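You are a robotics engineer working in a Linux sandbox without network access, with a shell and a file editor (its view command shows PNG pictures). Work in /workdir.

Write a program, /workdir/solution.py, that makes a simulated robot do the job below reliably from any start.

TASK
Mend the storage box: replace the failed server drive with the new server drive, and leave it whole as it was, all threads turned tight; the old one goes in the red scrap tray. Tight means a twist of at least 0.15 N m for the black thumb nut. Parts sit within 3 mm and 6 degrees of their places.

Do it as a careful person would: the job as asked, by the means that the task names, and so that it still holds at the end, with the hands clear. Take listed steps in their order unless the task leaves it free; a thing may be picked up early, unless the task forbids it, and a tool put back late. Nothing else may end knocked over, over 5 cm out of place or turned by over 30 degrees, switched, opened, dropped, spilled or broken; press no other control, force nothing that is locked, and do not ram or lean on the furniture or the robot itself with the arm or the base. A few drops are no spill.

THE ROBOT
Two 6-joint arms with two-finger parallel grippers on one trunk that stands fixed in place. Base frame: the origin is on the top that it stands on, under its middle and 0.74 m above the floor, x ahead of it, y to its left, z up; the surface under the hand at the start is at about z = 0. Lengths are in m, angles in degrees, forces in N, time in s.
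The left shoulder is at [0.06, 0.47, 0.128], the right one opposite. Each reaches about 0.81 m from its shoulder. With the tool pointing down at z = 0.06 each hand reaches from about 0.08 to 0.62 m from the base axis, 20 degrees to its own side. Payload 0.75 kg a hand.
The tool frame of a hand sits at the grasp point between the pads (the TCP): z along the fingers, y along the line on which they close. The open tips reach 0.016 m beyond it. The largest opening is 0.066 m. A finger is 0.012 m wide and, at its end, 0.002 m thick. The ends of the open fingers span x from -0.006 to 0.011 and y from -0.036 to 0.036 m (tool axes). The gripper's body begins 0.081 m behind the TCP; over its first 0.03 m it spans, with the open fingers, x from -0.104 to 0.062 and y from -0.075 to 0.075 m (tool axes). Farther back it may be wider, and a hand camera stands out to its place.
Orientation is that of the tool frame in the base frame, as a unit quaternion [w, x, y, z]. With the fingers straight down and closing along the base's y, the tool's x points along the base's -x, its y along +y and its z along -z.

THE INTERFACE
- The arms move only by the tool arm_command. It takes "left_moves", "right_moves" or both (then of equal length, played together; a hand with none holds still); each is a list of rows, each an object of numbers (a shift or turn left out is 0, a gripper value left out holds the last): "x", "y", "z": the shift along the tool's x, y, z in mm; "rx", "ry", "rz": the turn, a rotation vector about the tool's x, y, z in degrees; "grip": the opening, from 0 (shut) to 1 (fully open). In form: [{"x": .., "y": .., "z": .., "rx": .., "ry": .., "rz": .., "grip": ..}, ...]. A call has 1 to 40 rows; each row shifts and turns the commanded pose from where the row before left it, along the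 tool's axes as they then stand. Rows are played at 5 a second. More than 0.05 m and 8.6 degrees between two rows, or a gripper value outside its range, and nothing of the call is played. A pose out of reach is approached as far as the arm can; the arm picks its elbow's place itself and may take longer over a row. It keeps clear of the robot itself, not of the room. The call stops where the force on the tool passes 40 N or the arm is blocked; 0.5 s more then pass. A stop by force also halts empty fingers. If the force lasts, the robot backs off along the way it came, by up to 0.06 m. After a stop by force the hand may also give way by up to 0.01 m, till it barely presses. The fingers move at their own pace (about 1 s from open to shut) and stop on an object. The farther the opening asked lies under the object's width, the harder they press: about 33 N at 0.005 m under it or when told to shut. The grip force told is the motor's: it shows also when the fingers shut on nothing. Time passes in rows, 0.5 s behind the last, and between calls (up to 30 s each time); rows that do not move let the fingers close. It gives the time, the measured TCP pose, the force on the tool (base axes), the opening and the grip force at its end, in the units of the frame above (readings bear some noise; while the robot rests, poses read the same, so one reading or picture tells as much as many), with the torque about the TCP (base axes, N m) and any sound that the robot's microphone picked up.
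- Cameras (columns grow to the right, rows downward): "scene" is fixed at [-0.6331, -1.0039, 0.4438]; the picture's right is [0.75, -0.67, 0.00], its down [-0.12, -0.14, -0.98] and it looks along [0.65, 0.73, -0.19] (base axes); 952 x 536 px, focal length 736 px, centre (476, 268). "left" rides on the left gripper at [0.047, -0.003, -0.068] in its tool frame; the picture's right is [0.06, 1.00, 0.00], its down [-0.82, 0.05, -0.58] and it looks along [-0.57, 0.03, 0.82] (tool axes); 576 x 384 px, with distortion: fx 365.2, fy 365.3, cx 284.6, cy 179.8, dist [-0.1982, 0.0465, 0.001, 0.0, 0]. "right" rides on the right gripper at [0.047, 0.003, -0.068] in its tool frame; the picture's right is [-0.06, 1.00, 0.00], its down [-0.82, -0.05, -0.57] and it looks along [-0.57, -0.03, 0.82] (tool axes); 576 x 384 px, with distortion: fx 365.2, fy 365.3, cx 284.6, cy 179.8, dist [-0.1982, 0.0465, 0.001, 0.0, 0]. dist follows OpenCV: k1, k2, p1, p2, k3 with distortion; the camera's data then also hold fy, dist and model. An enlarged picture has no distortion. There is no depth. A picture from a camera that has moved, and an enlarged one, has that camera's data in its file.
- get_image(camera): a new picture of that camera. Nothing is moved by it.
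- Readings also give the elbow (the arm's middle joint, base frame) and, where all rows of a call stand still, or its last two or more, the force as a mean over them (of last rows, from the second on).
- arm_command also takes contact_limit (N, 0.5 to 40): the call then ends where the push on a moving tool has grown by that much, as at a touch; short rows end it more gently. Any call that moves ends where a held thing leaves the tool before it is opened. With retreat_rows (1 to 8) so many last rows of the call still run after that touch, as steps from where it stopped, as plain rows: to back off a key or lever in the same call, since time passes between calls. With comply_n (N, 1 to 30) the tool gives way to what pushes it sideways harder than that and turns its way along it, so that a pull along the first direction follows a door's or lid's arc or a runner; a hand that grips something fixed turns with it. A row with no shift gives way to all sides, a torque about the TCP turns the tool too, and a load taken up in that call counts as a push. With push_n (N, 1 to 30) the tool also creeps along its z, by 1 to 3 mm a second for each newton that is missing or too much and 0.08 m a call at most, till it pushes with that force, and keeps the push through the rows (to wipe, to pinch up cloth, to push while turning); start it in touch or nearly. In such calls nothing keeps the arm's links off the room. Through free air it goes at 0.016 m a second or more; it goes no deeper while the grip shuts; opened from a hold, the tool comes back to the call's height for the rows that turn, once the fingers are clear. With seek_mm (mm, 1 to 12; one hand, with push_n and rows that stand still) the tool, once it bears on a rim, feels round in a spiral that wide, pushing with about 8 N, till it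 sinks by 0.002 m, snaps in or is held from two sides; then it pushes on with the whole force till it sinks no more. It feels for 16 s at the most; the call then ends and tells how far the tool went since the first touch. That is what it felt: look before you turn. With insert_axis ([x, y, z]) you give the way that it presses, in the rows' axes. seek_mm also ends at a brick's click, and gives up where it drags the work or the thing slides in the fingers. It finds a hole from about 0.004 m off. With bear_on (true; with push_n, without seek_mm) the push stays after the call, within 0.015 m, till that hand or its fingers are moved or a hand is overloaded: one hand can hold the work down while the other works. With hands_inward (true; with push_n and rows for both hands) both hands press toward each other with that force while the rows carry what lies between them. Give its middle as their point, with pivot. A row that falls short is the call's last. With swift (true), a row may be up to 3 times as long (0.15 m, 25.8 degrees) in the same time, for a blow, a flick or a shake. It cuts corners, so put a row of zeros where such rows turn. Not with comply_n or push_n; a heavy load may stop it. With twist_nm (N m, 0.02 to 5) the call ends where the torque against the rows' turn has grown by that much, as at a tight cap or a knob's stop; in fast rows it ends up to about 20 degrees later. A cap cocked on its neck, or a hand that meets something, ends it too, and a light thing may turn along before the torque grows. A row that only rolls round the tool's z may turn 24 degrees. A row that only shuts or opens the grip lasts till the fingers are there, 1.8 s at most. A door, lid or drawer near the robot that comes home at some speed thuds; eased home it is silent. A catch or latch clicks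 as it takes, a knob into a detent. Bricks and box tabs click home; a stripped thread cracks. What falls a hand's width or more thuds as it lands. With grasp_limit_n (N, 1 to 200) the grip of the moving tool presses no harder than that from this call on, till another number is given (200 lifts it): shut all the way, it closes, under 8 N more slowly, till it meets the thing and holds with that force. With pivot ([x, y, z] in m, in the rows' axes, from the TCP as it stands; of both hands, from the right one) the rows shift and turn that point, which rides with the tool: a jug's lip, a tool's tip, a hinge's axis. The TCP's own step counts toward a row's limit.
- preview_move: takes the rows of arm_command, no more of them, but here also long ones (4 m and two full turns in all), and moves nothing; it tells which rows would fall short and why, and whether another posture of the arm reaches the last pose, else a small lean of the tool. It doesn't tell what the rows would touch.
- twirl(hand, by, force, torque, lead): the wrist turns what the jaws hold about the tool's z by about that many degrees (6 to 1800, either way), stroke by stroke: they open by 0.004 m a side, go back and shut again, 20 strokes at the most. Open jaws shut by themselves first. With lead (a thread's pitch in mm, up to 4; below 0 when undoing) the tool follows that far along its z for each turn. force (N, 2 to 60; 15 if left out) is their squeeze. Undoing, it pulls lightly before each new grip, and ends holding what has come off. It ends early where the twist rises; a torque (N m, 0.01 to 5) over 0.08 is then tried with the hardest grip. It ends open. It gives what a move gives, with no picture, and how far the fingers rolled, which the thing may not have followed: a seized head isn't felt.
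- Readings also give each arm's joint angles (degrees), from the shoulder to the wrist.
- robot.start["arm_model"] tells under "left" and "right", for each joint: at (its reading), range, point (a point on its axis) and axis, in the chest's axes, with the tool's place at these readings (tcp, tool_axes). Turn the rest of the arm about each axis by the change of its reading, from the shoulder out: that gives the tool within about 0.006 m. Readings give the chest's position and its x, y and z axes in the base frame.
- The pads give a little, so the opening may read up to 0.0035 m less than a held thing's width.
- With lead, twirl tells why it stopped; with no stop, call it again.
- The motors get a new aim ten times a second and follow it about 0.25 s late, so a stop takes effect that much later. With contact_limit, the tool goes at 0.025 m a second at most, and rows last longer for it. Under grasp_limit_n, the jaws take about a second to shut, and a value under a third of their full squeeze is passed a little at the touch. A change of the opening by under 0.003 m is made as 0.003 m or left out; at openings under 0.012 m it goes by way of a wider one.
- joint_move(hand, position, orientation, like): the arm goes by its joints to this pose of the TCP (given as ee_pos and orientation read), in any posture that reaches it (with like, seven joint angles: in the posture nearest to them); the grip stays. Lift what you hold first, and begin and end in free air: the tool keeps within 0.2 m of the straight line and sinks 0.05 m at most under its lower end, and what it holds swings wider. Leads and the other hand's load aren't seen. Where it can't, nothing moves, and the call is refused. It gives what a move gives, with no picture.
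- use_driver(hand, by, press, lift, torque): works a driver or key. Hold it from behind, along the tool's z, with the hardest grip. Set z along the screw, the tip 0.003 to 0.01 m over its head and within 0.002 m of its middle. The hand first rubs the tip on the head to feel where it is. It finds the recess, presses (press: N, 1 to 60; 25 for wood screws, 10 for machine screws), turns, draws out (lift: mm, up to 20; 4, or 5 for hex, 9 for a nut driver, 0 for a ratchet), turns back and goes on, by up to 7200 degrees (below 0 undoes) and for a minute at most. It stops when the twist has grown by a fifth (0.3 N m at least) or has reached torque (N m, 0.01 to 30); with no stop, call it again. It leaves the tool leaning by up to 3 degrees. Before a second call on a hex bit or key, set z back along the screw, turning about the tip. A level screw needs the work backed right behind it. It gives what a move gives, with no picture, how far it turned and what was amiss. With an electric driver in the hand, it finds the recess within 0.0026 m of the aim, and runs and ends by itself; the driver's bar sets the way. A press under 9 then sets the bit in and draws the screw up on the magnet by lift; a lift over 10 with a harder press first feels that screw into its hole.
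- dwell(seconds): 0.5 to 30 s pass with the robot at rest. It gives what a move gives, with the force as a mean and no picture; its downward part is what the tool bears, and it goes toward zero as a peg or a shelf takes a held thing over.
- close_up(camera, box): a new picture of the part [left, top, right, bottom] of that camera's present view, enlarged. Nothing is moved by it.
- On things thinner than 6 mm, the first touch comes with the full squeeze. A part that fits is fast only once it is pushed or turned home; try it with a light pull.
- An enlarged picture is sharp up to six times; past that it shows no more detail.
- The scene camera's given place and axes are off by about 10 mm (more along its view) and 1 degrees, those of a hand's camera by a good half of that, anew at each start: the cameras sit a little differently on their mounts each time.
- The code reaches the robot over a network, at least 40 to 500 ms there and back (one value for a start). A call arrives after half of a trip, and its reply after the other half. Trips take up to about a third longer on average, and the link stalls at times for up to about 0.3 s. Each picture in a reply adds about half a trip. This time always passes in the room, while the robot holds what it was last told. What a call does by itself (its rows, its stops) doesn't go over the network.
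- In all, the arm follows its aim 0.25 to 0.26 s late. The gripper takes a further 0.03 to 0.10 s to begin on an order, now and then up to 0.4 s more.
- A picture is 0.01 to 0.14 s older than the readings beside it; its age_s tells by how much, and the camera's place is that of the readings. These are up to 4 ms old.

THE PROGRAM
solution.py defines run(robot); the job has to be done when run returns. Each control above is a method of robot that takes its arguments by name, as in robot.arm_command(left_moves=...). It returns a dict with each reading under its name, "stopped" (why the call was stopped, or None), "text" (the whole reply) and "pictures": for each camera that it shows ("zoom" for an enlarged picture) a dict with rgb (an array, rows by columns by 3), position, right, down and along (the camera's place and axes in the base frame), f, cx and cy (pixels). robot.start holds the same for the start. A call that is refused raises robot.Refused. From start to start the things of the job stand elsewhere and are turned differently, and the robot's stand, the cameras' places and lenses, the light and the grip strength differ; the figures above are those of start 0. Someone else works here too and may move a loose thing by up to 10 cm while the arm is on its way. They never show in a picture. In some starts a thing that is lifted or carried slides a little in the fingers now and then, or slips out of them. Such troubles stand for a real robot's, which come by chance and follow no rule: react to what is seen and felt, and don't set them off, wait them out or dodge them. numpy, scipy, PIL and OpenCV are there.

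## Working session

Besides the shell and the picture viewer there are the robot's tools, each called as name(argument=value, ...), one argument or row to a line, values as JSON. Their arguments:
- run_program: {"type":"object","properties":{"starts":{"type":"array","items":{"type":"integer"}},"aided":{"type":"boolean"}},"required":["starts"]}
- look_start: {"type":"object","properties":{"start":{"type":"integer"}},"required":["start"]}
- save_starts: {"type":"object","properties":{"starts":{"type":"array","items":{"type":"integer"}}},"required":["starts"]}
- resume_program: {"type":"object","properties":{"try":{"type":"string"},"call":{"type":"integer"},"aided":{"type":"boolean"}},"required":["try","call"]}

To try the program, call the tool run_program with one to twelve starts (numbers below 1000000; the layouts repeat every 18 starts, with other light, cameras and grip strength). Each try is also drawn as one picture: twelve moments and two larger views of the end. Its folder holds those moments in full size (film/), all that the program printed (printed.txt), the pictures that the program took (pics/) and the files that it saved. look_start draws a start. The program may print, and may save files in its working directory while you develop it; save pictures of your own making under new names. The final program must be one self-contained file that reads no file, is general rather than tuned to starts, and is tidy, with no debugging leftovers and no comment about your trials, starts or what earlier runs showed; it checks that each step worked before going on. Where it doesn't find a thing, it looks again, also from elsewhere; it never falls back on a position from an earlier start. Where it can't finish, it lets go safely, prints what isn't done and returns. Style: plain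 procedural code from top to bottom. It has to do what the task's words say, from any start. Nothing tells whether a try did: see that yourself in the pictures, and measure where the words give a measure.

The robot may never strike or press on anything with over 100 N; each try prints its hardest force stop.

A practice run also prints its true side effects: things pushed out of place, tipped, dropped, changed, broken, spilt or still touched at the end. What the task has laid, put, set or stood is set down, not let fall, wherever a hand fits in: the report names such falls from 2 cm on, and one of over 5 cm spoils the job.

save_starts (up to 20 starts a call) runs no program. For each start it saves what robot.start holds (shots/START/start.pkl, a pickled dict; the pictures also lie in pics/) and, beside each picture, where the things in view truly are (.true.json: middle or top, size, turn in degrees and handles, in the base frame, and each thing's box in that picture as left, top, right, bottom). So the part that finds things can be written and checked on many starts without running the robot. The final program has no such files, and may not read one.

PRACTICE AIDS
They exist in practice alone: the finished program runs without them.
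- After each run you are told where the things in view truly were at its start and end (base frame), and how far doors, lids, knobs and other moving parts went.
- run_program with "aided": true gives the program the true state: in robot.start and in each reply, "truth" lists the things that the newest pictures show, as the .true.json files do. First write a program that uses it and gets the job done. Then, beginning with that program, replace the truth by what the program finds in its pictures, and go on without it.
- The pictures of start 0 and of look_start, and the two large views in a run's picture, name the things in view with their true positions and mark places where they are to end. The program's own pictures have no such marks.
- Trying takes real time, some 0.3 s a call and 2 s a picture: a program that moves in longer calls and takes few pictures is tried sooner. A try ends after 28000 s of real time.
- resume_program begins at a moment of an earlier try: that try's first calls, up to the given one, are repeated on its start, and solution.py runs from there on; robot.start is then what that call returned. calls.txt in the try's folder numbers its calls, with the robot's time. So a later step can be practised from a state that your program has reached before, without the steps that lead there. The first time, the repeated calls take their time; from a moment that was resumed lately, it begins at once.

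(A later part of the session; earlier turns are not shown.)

```bash
cd /workdir; ls; ls dev; wc -l dev/p[0-9]_*.py
```

```text
dev
pics
runs
safe_01.py
safe_02.py
shots
snaps
solution.py
start0
__pycache__
build.py
core.py
ctl.py
devaid.py
ed.py
fit.py
hoodfits.pkl
kin.py
layouts.py
maps
p1_geom.py
p2_model.py
p3_see.py
p4_filter.py
p5_move.py
p6_find.py
p6_lost.py
p7_plan.py
p8_skills.py
p9_job.py
plot.py
r_bridge.py
rb.py
refine.py
sh.py
snap.sh
sp.py
stub.py
t_all.py
t_bridge.py
t_case.py
t_cls.py
t_col.py
t_crop.py
t_dims.py
t_ease.py
t_ends.py
t_err.py
t_ev.py
t_evi.py
t_find.py
t_finger.py
t_first.py
t_first2.py
t_fit.py
t_grip.py
t_hb.py
t_hold.py
t_hood.py
t_ident.py
t_k.py
t_last.py
t_leaf.py
t_lost.py
t_low.py
t_map.py
t_pinch.py
t_plan.py
t_press.py
t_r14.py
t_reach.py
t_route.py
t_score.py
t_slides.py
t_spot.py
t_sum.py
t_surv.py
t_updown.py
viz.py
x1.py
   133 dev/p1_geom.py
   147 dev/p2_model.py
   217 dev/p3_see.py
   159 dev/p4_filter.py
   192 dev/p5_move.py
   154 dev/p6_find.py
   168 dev/p6_lost.py
   351 dev/p7_plan.py
   646 dev/p8_skills.py
    94 dev/p9_job.py
  2261 total
```

```bash
cd /workdir/dev; cat p6_find.py
```

```text
# ---------------------------------------------------------------- finding things by their colours

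def colours(pic):
    """Which pixels have which colour; the black fingers give the measure for cast and brightness."""
    if "colours" not in pic:
        smooth = cv2.GaussianBlur(pic["rgb"].astype(np.float32), (0, 0), 1.2)
        r, g, b = cv2.split(np.log((smooth + 6) / (S[pic["hand"]]["black"] + 6)))
        green, warm, bright = g - (r + b) / 2, r - b, np.exp((r + g + b) / 3)
        table = (green > 0.075) & (green < 0.35) & (np.abs(warm + 0.07) < 0.2) & (bright > 1.3)
        plain = (np.abs(warm) < 0.25) & ~table
        pic["colours"] = {"table": table, "dark": plain & (bright < 2.2), "light": plain & (bright > 2.6),
                          "red": (r - g > 0.4) & (g - b < 0.25), "orange": (r - g > 0.2) & (g - b > 0.25),
                          "blue": warm < -0.35, "grey": plain,
                          "bare": table & (green > 0.65 * np.percentile(np.r_[green[table], 0.15], 70))}
    return pic["colours"]


def count_colour(pics, points, colour):
    """For each point, how many pictures show it and how many of them show the colour there."""
    views, votes = np.zeros(points.shape[:-1], np.float32), np.zeros(points.shape[:-1], np.float32)
    for pic in pics:
        u, seen = in_view(pic, apply(pic["eye"], points))
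        views += seen
        votes += seen & colours(pic)[colour][u[..., 1].round().astype(int), u[..., 0].round().astype(int)]
    return views, votes


def level(z, cell):
    x, y = np.meshgrid(np.arange(AREA[0, 0], AREA[1, 0], cell), np.arange(AREA[0, 1], AREA[1, 1], cell))
    return np.dstack([x, y, np.full(x.shape, z)])


def patches(solids):
    """The coloured patches that solids show from above: colour, height, and points with weights for and against."""
    corners = np.vstack([bounds(solid) for solid in solids])
    x, y = np.meshgrid(*[np.arange(a - 0.016, b + 0.016, 0.002) for a, b in zip(corners.min(0)[:2], corners.max(0)[:2])])
    which = cast(solids, np.array([0, 0, 1000.0]), np.c_[x.ravel(), y.ravel(), np.full(x.size, -1000.0)])[1].reshape(x.shape)
    looks = [(solid[2], round(bounds(solid)[1, 2], 3)) for solid in solids]
    found = []
    for colour, z in sorted(set(looks)):
        own = np.array([look == (colour, z) for look in looks] + [False])[which]
        strange = np.array([look[0] != colour for look in looks] + [True])[which]
        inside, outside = [a & (cv2.dilate(b.astype(np.uint8), np.ones((15, 15))) > 0) for a, b in ((own, strange), (strange, own))]
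        if outside.any() and cv2.erode(own.astype(np.uint8), np.ones((2, 2))).sum() > 60:
            use = inside | outside
            found.append((colour, z, np.c_[x[use], y[use]], (inside / inside.sum() - outside / outside.sum())[use]))
    return found


def search(solids, pics, foot, cell=0.004):
    """The likeliest upright poses of the solids, standing at the height foot, each with its worth from 0 to 1."""
    layers = []
    for colour, z, points, weights in patches(solids):
        views, votes = count_colour(pics, level(foot + z, cell), colour)
        layers.append((votes / (views + min(2, len(pics) / 8)), points, weights))
    yaws, ground, worth = np.arange(-180, 0, 4), level(foot, cell), []
    for yaw in yaws:
        product = 1
        for shares, points, weights in layers:
            cells = np.round(points @ rot([0, 0, yaw])[:2, :2].T / cell).astype(int)
            half = np.abs(cells).max()
            kernel = np.zeros((2 * half + 1, 2 * half + 1), np.float32)
            np.add.at(kernel, (cells[:, 1] + half, cells[:, 0] + half), weights)
            product = product * np.maximum(cv2.filter2D(shares, -1, kernel), 0.02)
        worth.append(product**(1 / len(layers)))
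    worth, best = np.array(worth), []
    for _ in range(3):
        k, i, j = np.unravel_index(worth.argmax(), worth.shape)
        best.append((worth[k, i, j], flat(*ground[i, j, :2], yaws[k], foot)))
        alike = np.abs((yaws - yaws[k] + 90) % 180 - 90) < 30
        worth[alike[:, None, None] & (np.linalg.norm(ground - ground[i, j], axis=2) < 0.05)] = 0
    return best


def review(pics, name=None, least=0.7):
    """Go through earlier pictures with what is known now; gives the number of the part's edge points that matched."""
    matched = 0
    for pic in pics:
        note_joints(pic["hand"], pic["q"])
        found = name and see(pic, name, least)
        matched += found["count"] if found else 0
        pic["eye"] = inv(where(pic["hand"] + " camera"))
    take_reply(S["reply"])
    return matched


def shown(pic, name):
    """The share of a part that lies in a picture."""
    return in_view(pic, apply(pic["eye"] @ where(name), lattice(assembly(name), 0.02)))[1].mean()


def identify(name, pics, feet):
    """Enter a loose part at the pose, out of those that its colours suggest, at which its edges match best."""
    if name not in S["parts"]:
        put(name, flat(9, 9, -90), FIXED)
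    start = best = (40, S["x"], S["P"], S["parts"][name])
    last = where(name)
    taken = [where(n)[:3, 3] for n in S["parts"] if n != name and n.split()[0:2].count("drive") + (n in NUTS)]
    poses = sorted((found for foot in feet for found in search(assembly(name), pics, foot)), key=lambda found: -found[0])
    for worth, pose in poses[:5]:
        if worth < max(0.05, 0.5 * poses[0][0]) or any(np.linalg.norm(pose[:3, 3] - place) < 0.015 for place in taken):
            continue
        S["x"], S["P"] = start[1].copy(), start[2].copy()
        put(name, pose @ flat(0, 0, 180 * (pose[:3, 0] @ last[:3, 0] < 0)), [6, 6, 0.5, 0.2, 0.2, 4])
        matched = review(sorted(pics, key=lambda pic: -shown(pic, name)), name)
        if matched > best[0]:
            best = (matched, S["x"], S["P"], S["parts"][name])
    S["x"], S["P"], S["parts"][name] = best[1:]
    review(pics)
    return best is not start


def dark_share(name, side, pics):
    """How much of one of a drive's broad faces looks dark; the label is bright, the back is dark."""
    face = [[0.008 * side, y, z] for y in np.linspace(-0.02, 0.02, 5) for z in np.linspace(0.06, 0.085, 5)]
    facing = [pic for pic in pics if side * unit(inv(pic["eye"] @ where(name))[:3, 3])[0] > 0.25]
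    views, dark = count_colour(facing, apply(where(name), face), "dark")
    return (dark.sum() + 3) / (views.sum() + 5)


def survey_heights(pics, known):
    """The height up to which the room over each cell may be taken: a line of sight to the table proves room free."""
    heights = np.full(level(0, CELL).shape[:2], HIGHEST, np.float32)
    for z in np.linspace(HIGHEST - 0.02, 0, 14):
        (views, sure), (_, likely) = (count_colour(pics, level(z, CELL), colour) for colour in ("bare", "table"))
        heights[(sure >= np.clip(views / 3, 1, 2)) | (likely >= np.maximum(0.6 * views, 3))] = z
    heights[heights > 0.17] = HIGHEST  # the top of something tall and thin comes out too low
    heights = np.pad(cv2.medianBlur(heights, 3)[1:-1, 1:-1], 1, constant_values=HIGHEST)
    rows = np.flatnonzero((heights == 0).sum(1) > 20)
    heights[:rows[0] + 5] = heights[rows[-1] - 4:] = 0.001  # beside the table there is air, but nothing to stand on
    for hand in SIDE:  # an arm hides the table round its own foot
        out = np.linalg.norm(level(0, CELL)[..., :2] - shoulder(hand)[:2], axis=2)
        heights = np.minimum(heights, np.select([out < 0.07, out < 0.16], [0.17, 0.02], HIGHEST)).astype(np.float32)
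    for name, rim in known.items():
        covered = stamp(np.zeros_like(heights), MODEL[name], where(name))
        heights[widened(covered, rim) > 0] = 0
    return heights


def stamp(heights, solids, T):
    """Raise a map of heights to the solids."""
    for solid in solids:
        corners = apply(T, list(itertools.product(*bounds(solid).T)))
        cover = np.zeros_like(heights)
        hull = cv2.convexHull(np.round((corners[:, :2] - AREA[0]) / CELL).astype(np.int32))
        heights = np.maximum(heights, cv2.fillConvexPoly(cover, hull, float(corners[:, 2].max())))
    return heights


def widened(heights, rim):
    size = 2 * round(rim / CELL) + 1
    return cv2.dilate(heights, cv2.getStructuringElement(cv2.MORPH_ELLIPSE, (size, size)))
```

```bash
cd /workdir/dev; cat p1_geom.py p2_model.py
```

```text
"""Replace the failed drive of the storage box and put the box together again.

The hand cameras do all the finding. Every picture is matched against edge models of the parts, and a
Kalman filter keeps both the places of the parts and the errors of the arms' readings up to date.
Lengths are in metres and angles in degrees; small offsets are six numbers in millimetres and degrees.
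"""
import itertools

import cv2
import numpy as np
from scipy.spatial.transform import Rotation

SIDE = {"left": 1, "right": -1}
OTHER = {"left": "right", "right": "left"}
UPPER_ARM, FOREARM, HAND, ELBOW_BEND = 0.30594, 0.3, 0.1998, 11.31
JOINT_LOW = np.array([-100, -95, 27, -150, 12, -171])
JOINT_HIGH = np.array([100, 66, 165, 150, 122, 171])
ORIGIN = np.zeros(3)

S = {}  # all that the program knows during a run


class Trouble(Exception):
    """A step could not be done."""


# ---------------------------------------------------------------- geometry

def rot(vector):
    return cv2.Rodrigues(np.radians(np.asarray(vector, float)))[0]


def rotvec(R):
    return Rotation.from_matrix(R).as_rotvec(degrees=True)


def frame(place=ORIGIN, R=None):
    T = np.eye(4)
    T[:3, 3] = place
    if R is not None:
        T[:3, :3] = R
    return T


def flat(x, y, yaw, z=0.0):
    return frame([x, y, z], rot([0, 0, yaw]))


def inv(T):
    return frame(-T[:3, :3].T @ T[:3, 3], T[:3, :3].T)


def apply(T, points):
    return np.asarray(points, float) @ T[:3, :3].T + T[:3, 3]


def unit(v):
    return v / (np.linalg.norm(v, axis=-1, keepdims=True) + 1e-12)


def heading(T):
    return np.degrees(np.arctan2(T[1, 0], T[0, 0]))


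def tipping(v):
    """The shortest turn that makes the direction v point up."""
    return np.degrees(np.arccos(np.clip(v[2], -1, 1))) * unit(np.array([v[1] + 1e-9, -v[0], 0]))


def raised(T, height):
    return frame([0, 0, height]) @ T


def gap(A, B):
    """How far A lies from B, in base axes."""
    return np.r_[(A[:3, 3] - B[:3, 3]) * 1000, rotvec(A[:3, :3] @ B[:3, :3].T)]


def nudge(x, centre=ORIGIN):
    """The small motion x, turning about centre."""
    R = rot(x[3:])
    return frame(centre - R @ centre + np.asarray(x[:3]) / 1000, R)


def offset(A, B, centre=ORIGIN):
    """The nudge that takes A to B, in A's axes."""
    M = inv(A) @ B
    return np.r_[(apply(M, centre) - centre) * 1000, rotvec(M[:3, :3])]


def between(A, B, share):
    turn = rotvec(A[:3, :3].T @ B[:3, :3])
    return frame(A[:3, 3] + share * (B[:3, 3] - A[:3, 3]), A[:3, :3] @ rot(share * turn))


def downward(place, yaw, lean=0.0):
    """A tool pose with the camera looking toward yaw; lean swings the wrist back to the camera's side."""
    return frame(place, rot([0, 0, yaw]) @ rot([0, -lean, 0]) @ np.diag([-1, 1, -1]))


def shoulder(hand):
    return np.array([0.06, 0.47 * SIDE[hand], 0.128])


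def forward(hand, q):
    s = SIDE[hand]
    R = rot([0, 0, -s * q[0]])
    p = shoulder(hand) + R @ rot([0, q[1] + ELBOW_BEND, 0]) @ [0, 0, UPPER_ARM]
    R = R @ rot([0, q[1] + q[2], 0])
    p = p + R @ [0, 0, FOREARM]
    R = R @ rot([0, 0, -s * q[3]]) @ rot([0, q[4], 0]) @ rot([0, 0, -s * q[5]])
    return frame(p + R @ [0, 0, HAND], R)


def inverse(hand, T):
    """Joint angles, elbow up, for a tool pose; the arm is stretched toward a pose that is too far."""
    s = SIDE[hand]
    w = T[:3, 3] - HAND * T[:3, 2] - shoulder(hand)
    d = np.clip(np.linalg.norm(w), 0.05, UPPER_ARM + FOREARM - 1e-5)
    base = -s * np.degrees(np.arctan2(w[1], w[0]))
    slope = np.degrees(np.arctan2(np.hypot(w[0], w[1]), w[2]))
    upper = slope - np.degrees(np.arccos((UPPER_ARM**2 + d * d - FOREARM**2) / (2 * UPPER_ARM * d)))
    fore = slope + np.degrees(np.arccos((FOREARM**2 + d * d - UPPER_ARM**2) / (2 * FOREARM * d)))
    M = (rot([0, 0, -s * base]) @ rot([0, fore, 0])).T @ T[:3, :3]
    wrist = np.degrees([-s * np.arctan2(M[1, 2], M[0, 2]), np.arccos(np.clip(M[2, 2], -1, 1)),
                        -s * np.arctan2(M[2, 1], -M[2, 0])])
    return np.r_[base, upper - ELBOW_BEND, fore - upper + ELBOW_BEND, wrist]


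def joint_jacobian(hand, q):
    T = forward(hand, q)
    return np.array([gap(forward(hand, q + e), T) * 100 for e in np.eye(6) * 0.01]).T


# ---------------------------------------------------------------- models of the parts, in millimetres
# The box's frame: x along it, to the right for one who faces its front; y to its back; z up from the table.

TONE = {"dark": 0.1, "blue": 0.4, "red": 0.4, "orange": 0.45, "grey": 0.5, "table": 0.6, "light": 0.9, "hole": 0.0}
FINGER = np.array([[15.1, 26.3, -28], [8.6, -0.23, 15], [-2.7, 0.33, 16.4], [-16.7, 3.43, -33]]) / 1000
KNUCKLE = np.array([[-24, 5, -58], [-10, 60, -60], [22, 60, -50], [22, 45, -28]]) / 1000
FIT_FLOOR = np.array([0.15, 0.15, 0.15, 0.08, 0.08, 0.08])  # no match is trusted further than this
DEPTH_FLOOR = 0.005  # nor, along the line of sight, further than this share of the distance
ROD = 0.09


def box(x0, x1, y0, y1, z0, z1, colour):
    return "box", np.array([min(x0, x1), min(y0, y1), z0, max(x0, x1), max(y0, y1), z1]) / 1000, colour


def lump(*sizes):
    """A box with rounded edges: it hides things, but its outline is too vague to measure by."""
    return ("lump",) + box(*sizes)[1:]


def cylinder(x, y, radius, z0, z1, colour):
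    return "cylinder", np.array([x, y, radius, z0, z1]) / 1000, colour


def disc(x, y, radius, z, colour):
    return "disc", np.array([x, y, radius, z - 0.02, z + 0.02]) / 1000, colour


def shell(x, y, wall, height, floor, colour):
    return ([box(-x, x, (y - wall) * s, y * s, 0, height, colour) for s in BOTH]
            + [box((x - wall) * s, x * s, -y, y, 0, height, colour) for s in BOTH]
            + [box(1 - x, x - 1, 1 - y, y - 1, *floor, colour)])


def drive(stripe):
    return [box(-7.5, 7.5, -35, 35, 0, 100, "dark"), box(7.4, 7.55, -35, 35, 0, 99.9, "grey"),
            box(-6.1, 6.1, -31, 31, 99.9, 100.05, stripe)]


def gripper(opening):
    y, pieces = 500 * opening, ((-24, 24, 33, -81, -20), (-14, 14, 21, -20, 0), (-7, 11, 9, 0, 10), (-4, 9, 4, 10, 16))
    fingers = [box(x0, x1, s * y, s * (y + thick), z0, z1, "dark") for x0, x1, thick, z0, z1 in pieces for s in BOTH]
    rail, wrist = box(-42, 42, -75, 75, -115, -78, "dark"), box(-45, 45, -45, 45, -230, -115, "dark")
    return fingers + [rail, wrist, box(-108, -30, -30, 30, -165, -90, "dark"), box(25, 66, -22, 22, -100, -60, "dark")]


def shifted(solids, T):
    """The solids of a part that sits squarely at T."""
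    moved = []
    for kind, g, colour in solids:
        if len(g) == 6:
            corners = apply(frame(T[:3, 3], np.round(T[:3, :3])), g.reshape(2, 3))
            moved.append((kind, np.r_[corners.min(0), corners.max(0)], colour))
        else:
            moved.append((kind, np.r_[apply(T, [g[0], g[1], 0])[:2], g[2], g[3:] + T[2, 3]], colour))
    return moved


def bounds(solid):
    g = solid[1]
    return g.reshape(2, 3) if len(g) == 6 else np.array([np.r_[g[:2] - g[2], g[3]], np.r_[g[:2] + g[2], g[4]]])


def lattice(solids, step):
    """Points that fill the solids, about a step apart."""
    return np.vstack([list(itertools.product(*[np.linspace(a, b, int((b - a) / step) + 2) for a, b in bounds(solid).T]))
                      for solid in solids])


def corners_of(name):
    """The corners of a part's boxes, and points round the rims of its cylinders."""
    ring = np.array([rot([0, 0, turn])[:2, 0] for turn in range(0, 360, 15)])
    return np.vstack([lattice([(kind, g)], 1) if len(g) == 6 else [np.r_[p, z] for p in g[:2] + g[2] * ring for z in g[3:]]
                      for kind, g, _ in MODEL[name]])


def centre_of(name):
    return (corners_of(name).min(0) + corners_of(name).max(0)) / 2


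def resting(name, R):
    """The pose in which a part, turned by R, touches the table with its centre over the origin."""
    return frame(-np.r_[(R @ centre_of(name))[:2], (corners_of(name) @ R[2]).min()], R)


BOTH = (1, -1)
NUTS, BAYS = ("left nut", "right nut"), ("drive 1", "drive 2", "drive 3", "drive 4")
MODEL = {
    "chassis": [box(-109.8, 109.8, -51.7, 51.7, 0, 67.5, "dark")] + [cylinder(90 * s, 0, 2.5, 67.5, 156.5, "grey") for s in BOTH],
    "hood": shell(110, 52, 3, 83, (80, 83), "light") + [lump(-36, 36, -8, 8, 101, 112, "dark")]
            + [lump(24 * s, 36 * s, -7.5, 7.5, 83, 101, "dark") for s in BOTH],
    "bridge": [box(50.6 * s, 100 * s, -26, 26, 0, 3, "light") for s in BOTH] + [box(-50.6, 50.6, -24.8, 24.8, 3, 17.5, "dark")]
              + [lump(-50.6, 50.6, -26, 26, 0, 0.5, "light"), lump(-50.6, 50.6, -26, 26, 0.5, 3, "dark")]
              + [disc(26 * s, 0, 5.3, 17.6, "light") for s in BOTH] + [cylinder(90 * s, 0, 7.9, 3, 18, "light") for s in BOTH],
    "bar": [box(-100, 100, -12, 12, 2, 14, "orange"), lump(-78, 78, -12, 12, 0, 2, "dark")],
    "tray": shell(70, 85, 5, 35, (0, 4), "red"),
    "holder": [box(-22, 22, -50, 50, 0, 4, "dark"), box(-12, 12, -40, 40, 4, 30, "dark")],
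    "old drive": drive("red"),
    **{name: drive("blue") for name in BAYS + ("new drive",)},
    **{name: [cylinder(0, 0, 11.9, 3, 15, "dark"), cylinder(0, 0, 7.5, 0, 3, "dark")] for name in NUTS},
}
NUT_HOLES = [disc(0, 0, 2.5, z, "hole") for z in (0, 15)]
SEAT = {"hood": frame([0, 0, 0.068]), "bridge": frame([0, 0, 0.130]), "bar": frame([0, 0, 0.116]),
        "left nut": frame([-ROD, 0, 0.151]), "right nut": frame([ROD, 0, 0.151]),
        **{name: frame([0.036 * k - 0.054, 0, 0.016]) for k, name in enumerate(BAYS)}}

FULL_OPENING = 0.066
GRIPPER, FOREARM_SHAPE = gripper(FULL_OPENING), [box(-35, 35, -35, 35, -300, 30, "dark")]
GRIPPER_POINTS, FOREARM_POINTS = lattice(GRIPPER, 0.03), lattice(FOREARM_SHAPE, 0.04)

# How each part is taken: the grasp point's height over its foot, the tool's turns and leans, how far aside of the middle
# it may be held at need, the opening before the grip, the width in it, and the lift that frees the part from the box.
GRIP = {
    "hood": dict(height=0.103, turns=(0, 180), leans=(0, 10, 20, 30, -10), aside=0, opening=0.045, width=0.0147, lift=0.10),
    "bridge": dict(height=0.0195, turns=(0, 180), leans=(0, 10, -10), aside=0.026, opening=0.066, width=0.05, lift=0.04),
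    "bar": dict(height=0.0185, turns=(0, 180), leans=(0, 10, -10), aside=0.06, opening=0.04, width=0.023, lift=0.055),
    **{name: dict(height=0.096, turns=(90, -90), leans=(0, 10, 20, 30, -10), aside=0, opening=0.024, width=0.0145, lift=0.11)
       for name in ("old drive", "new drive")},
    **{name: dict(height=0.0195, turns=range(0, 360, 30), leans=(0,), aside=0, opening=0.04, width=0.022, lift=0.02)
       for name in NUTS},
}
# For a fallen part: where it may be pinched (a point, the turn from its y to the line between the pads, the width there),
# the sides that it can stand on (as turns about its z), and how far it may lean when it is set on its foot.
ACROSS, THROUGH = ORIGIN, np.array([90, 0, 0])
PINCHES = {
    "hood": [([0, 0, 106.5], [turn, 0, 0], 14) for turn in (0, 25, -25, 60, -60)] + [([0, 50.5 * s, 14], ACROSS, 2) for s in BOTH],
    "bridge": [([x, 0, 9.5], ACROSS, 50) for x in (0, 35, -35)] + [([26 * s, 16 * t, 9], THROUGH, 17) for s in BOTH for t in BOTH],
    "bar": [([x, 0, z], turn, width) for x in (0, 45, -45) for z, turn, width in ((8.5, ACROSS, 23), (6, ACROSS, 23), (7, THROUGH, 13))],
    **{name: [([0, y, z], [0, 0, 90], 14.5) for y in (0, 21, -21) for z in (14, 50, 86)] for name in ("old drive", "new drive")},
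    **{name: [([0, 0, z], [0, 0, turn], 22) for z in (6.5, 9) for turn in range(0, 180, 30)] + [([0, 0, 7.5], THROUGH, 14)]
       for name in NUTS},
}
SIDES = {"hood": (0, 90, 180, 270), "bridge": (), **{name: (90, 270) for name in ("bar", "old drive", "new drive")},
         **{name: range(0, 360, 30) for name in NUTS}}
TOPPLE = {"hood": 10, "bridge": 60, "bar": 60, "old drive": 0, "new drive": 0, **{name: 35 for name in NUTS}}
MARGINS = ((0.05, 10), (0.035, 6), (0.02, 2))  # the bare rim and the ease asked of a spot on the table, from ample to scant
PAD = 0.01  # how far beyond the TCP the pads bear on a part
FULL_TRAY = [box(-45, 45, -70, 70, 0, 105, "red")]  # the room that the old drive may take up in the tray
OPEN_POINTS = {name: lattice(gripper(grip["opening"]), 0.025) for name, grip in GRIP.items()}
ON_RODS = {"bar": 0.039, "bridge": 0.027, "hood": 0.008}  # how far over its seat each would lie on the rods' tips
STROKE, PITCH, TIGHT = 300, 0.0008, 0.235  # the twist aimed at has a margin over the 0.15 N m asked for

SLACK = np.array([0.04, 0.03, 0.04, 0.1, 0.07, 0.1])
STIFFNESS = np.array([0.75, 4.4, 3.6, 0.9, 1.9, 0.31])
FIXED, SEATED = np.zeros(6), np.array([0.4, 0.4, 0.2, 0.1, 0.1, 0.2])
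AREA, CELL, HIGHEST = np.array([[-0.15, -1.0], [0.75, 1.0]]), 0.005, 0.28
```

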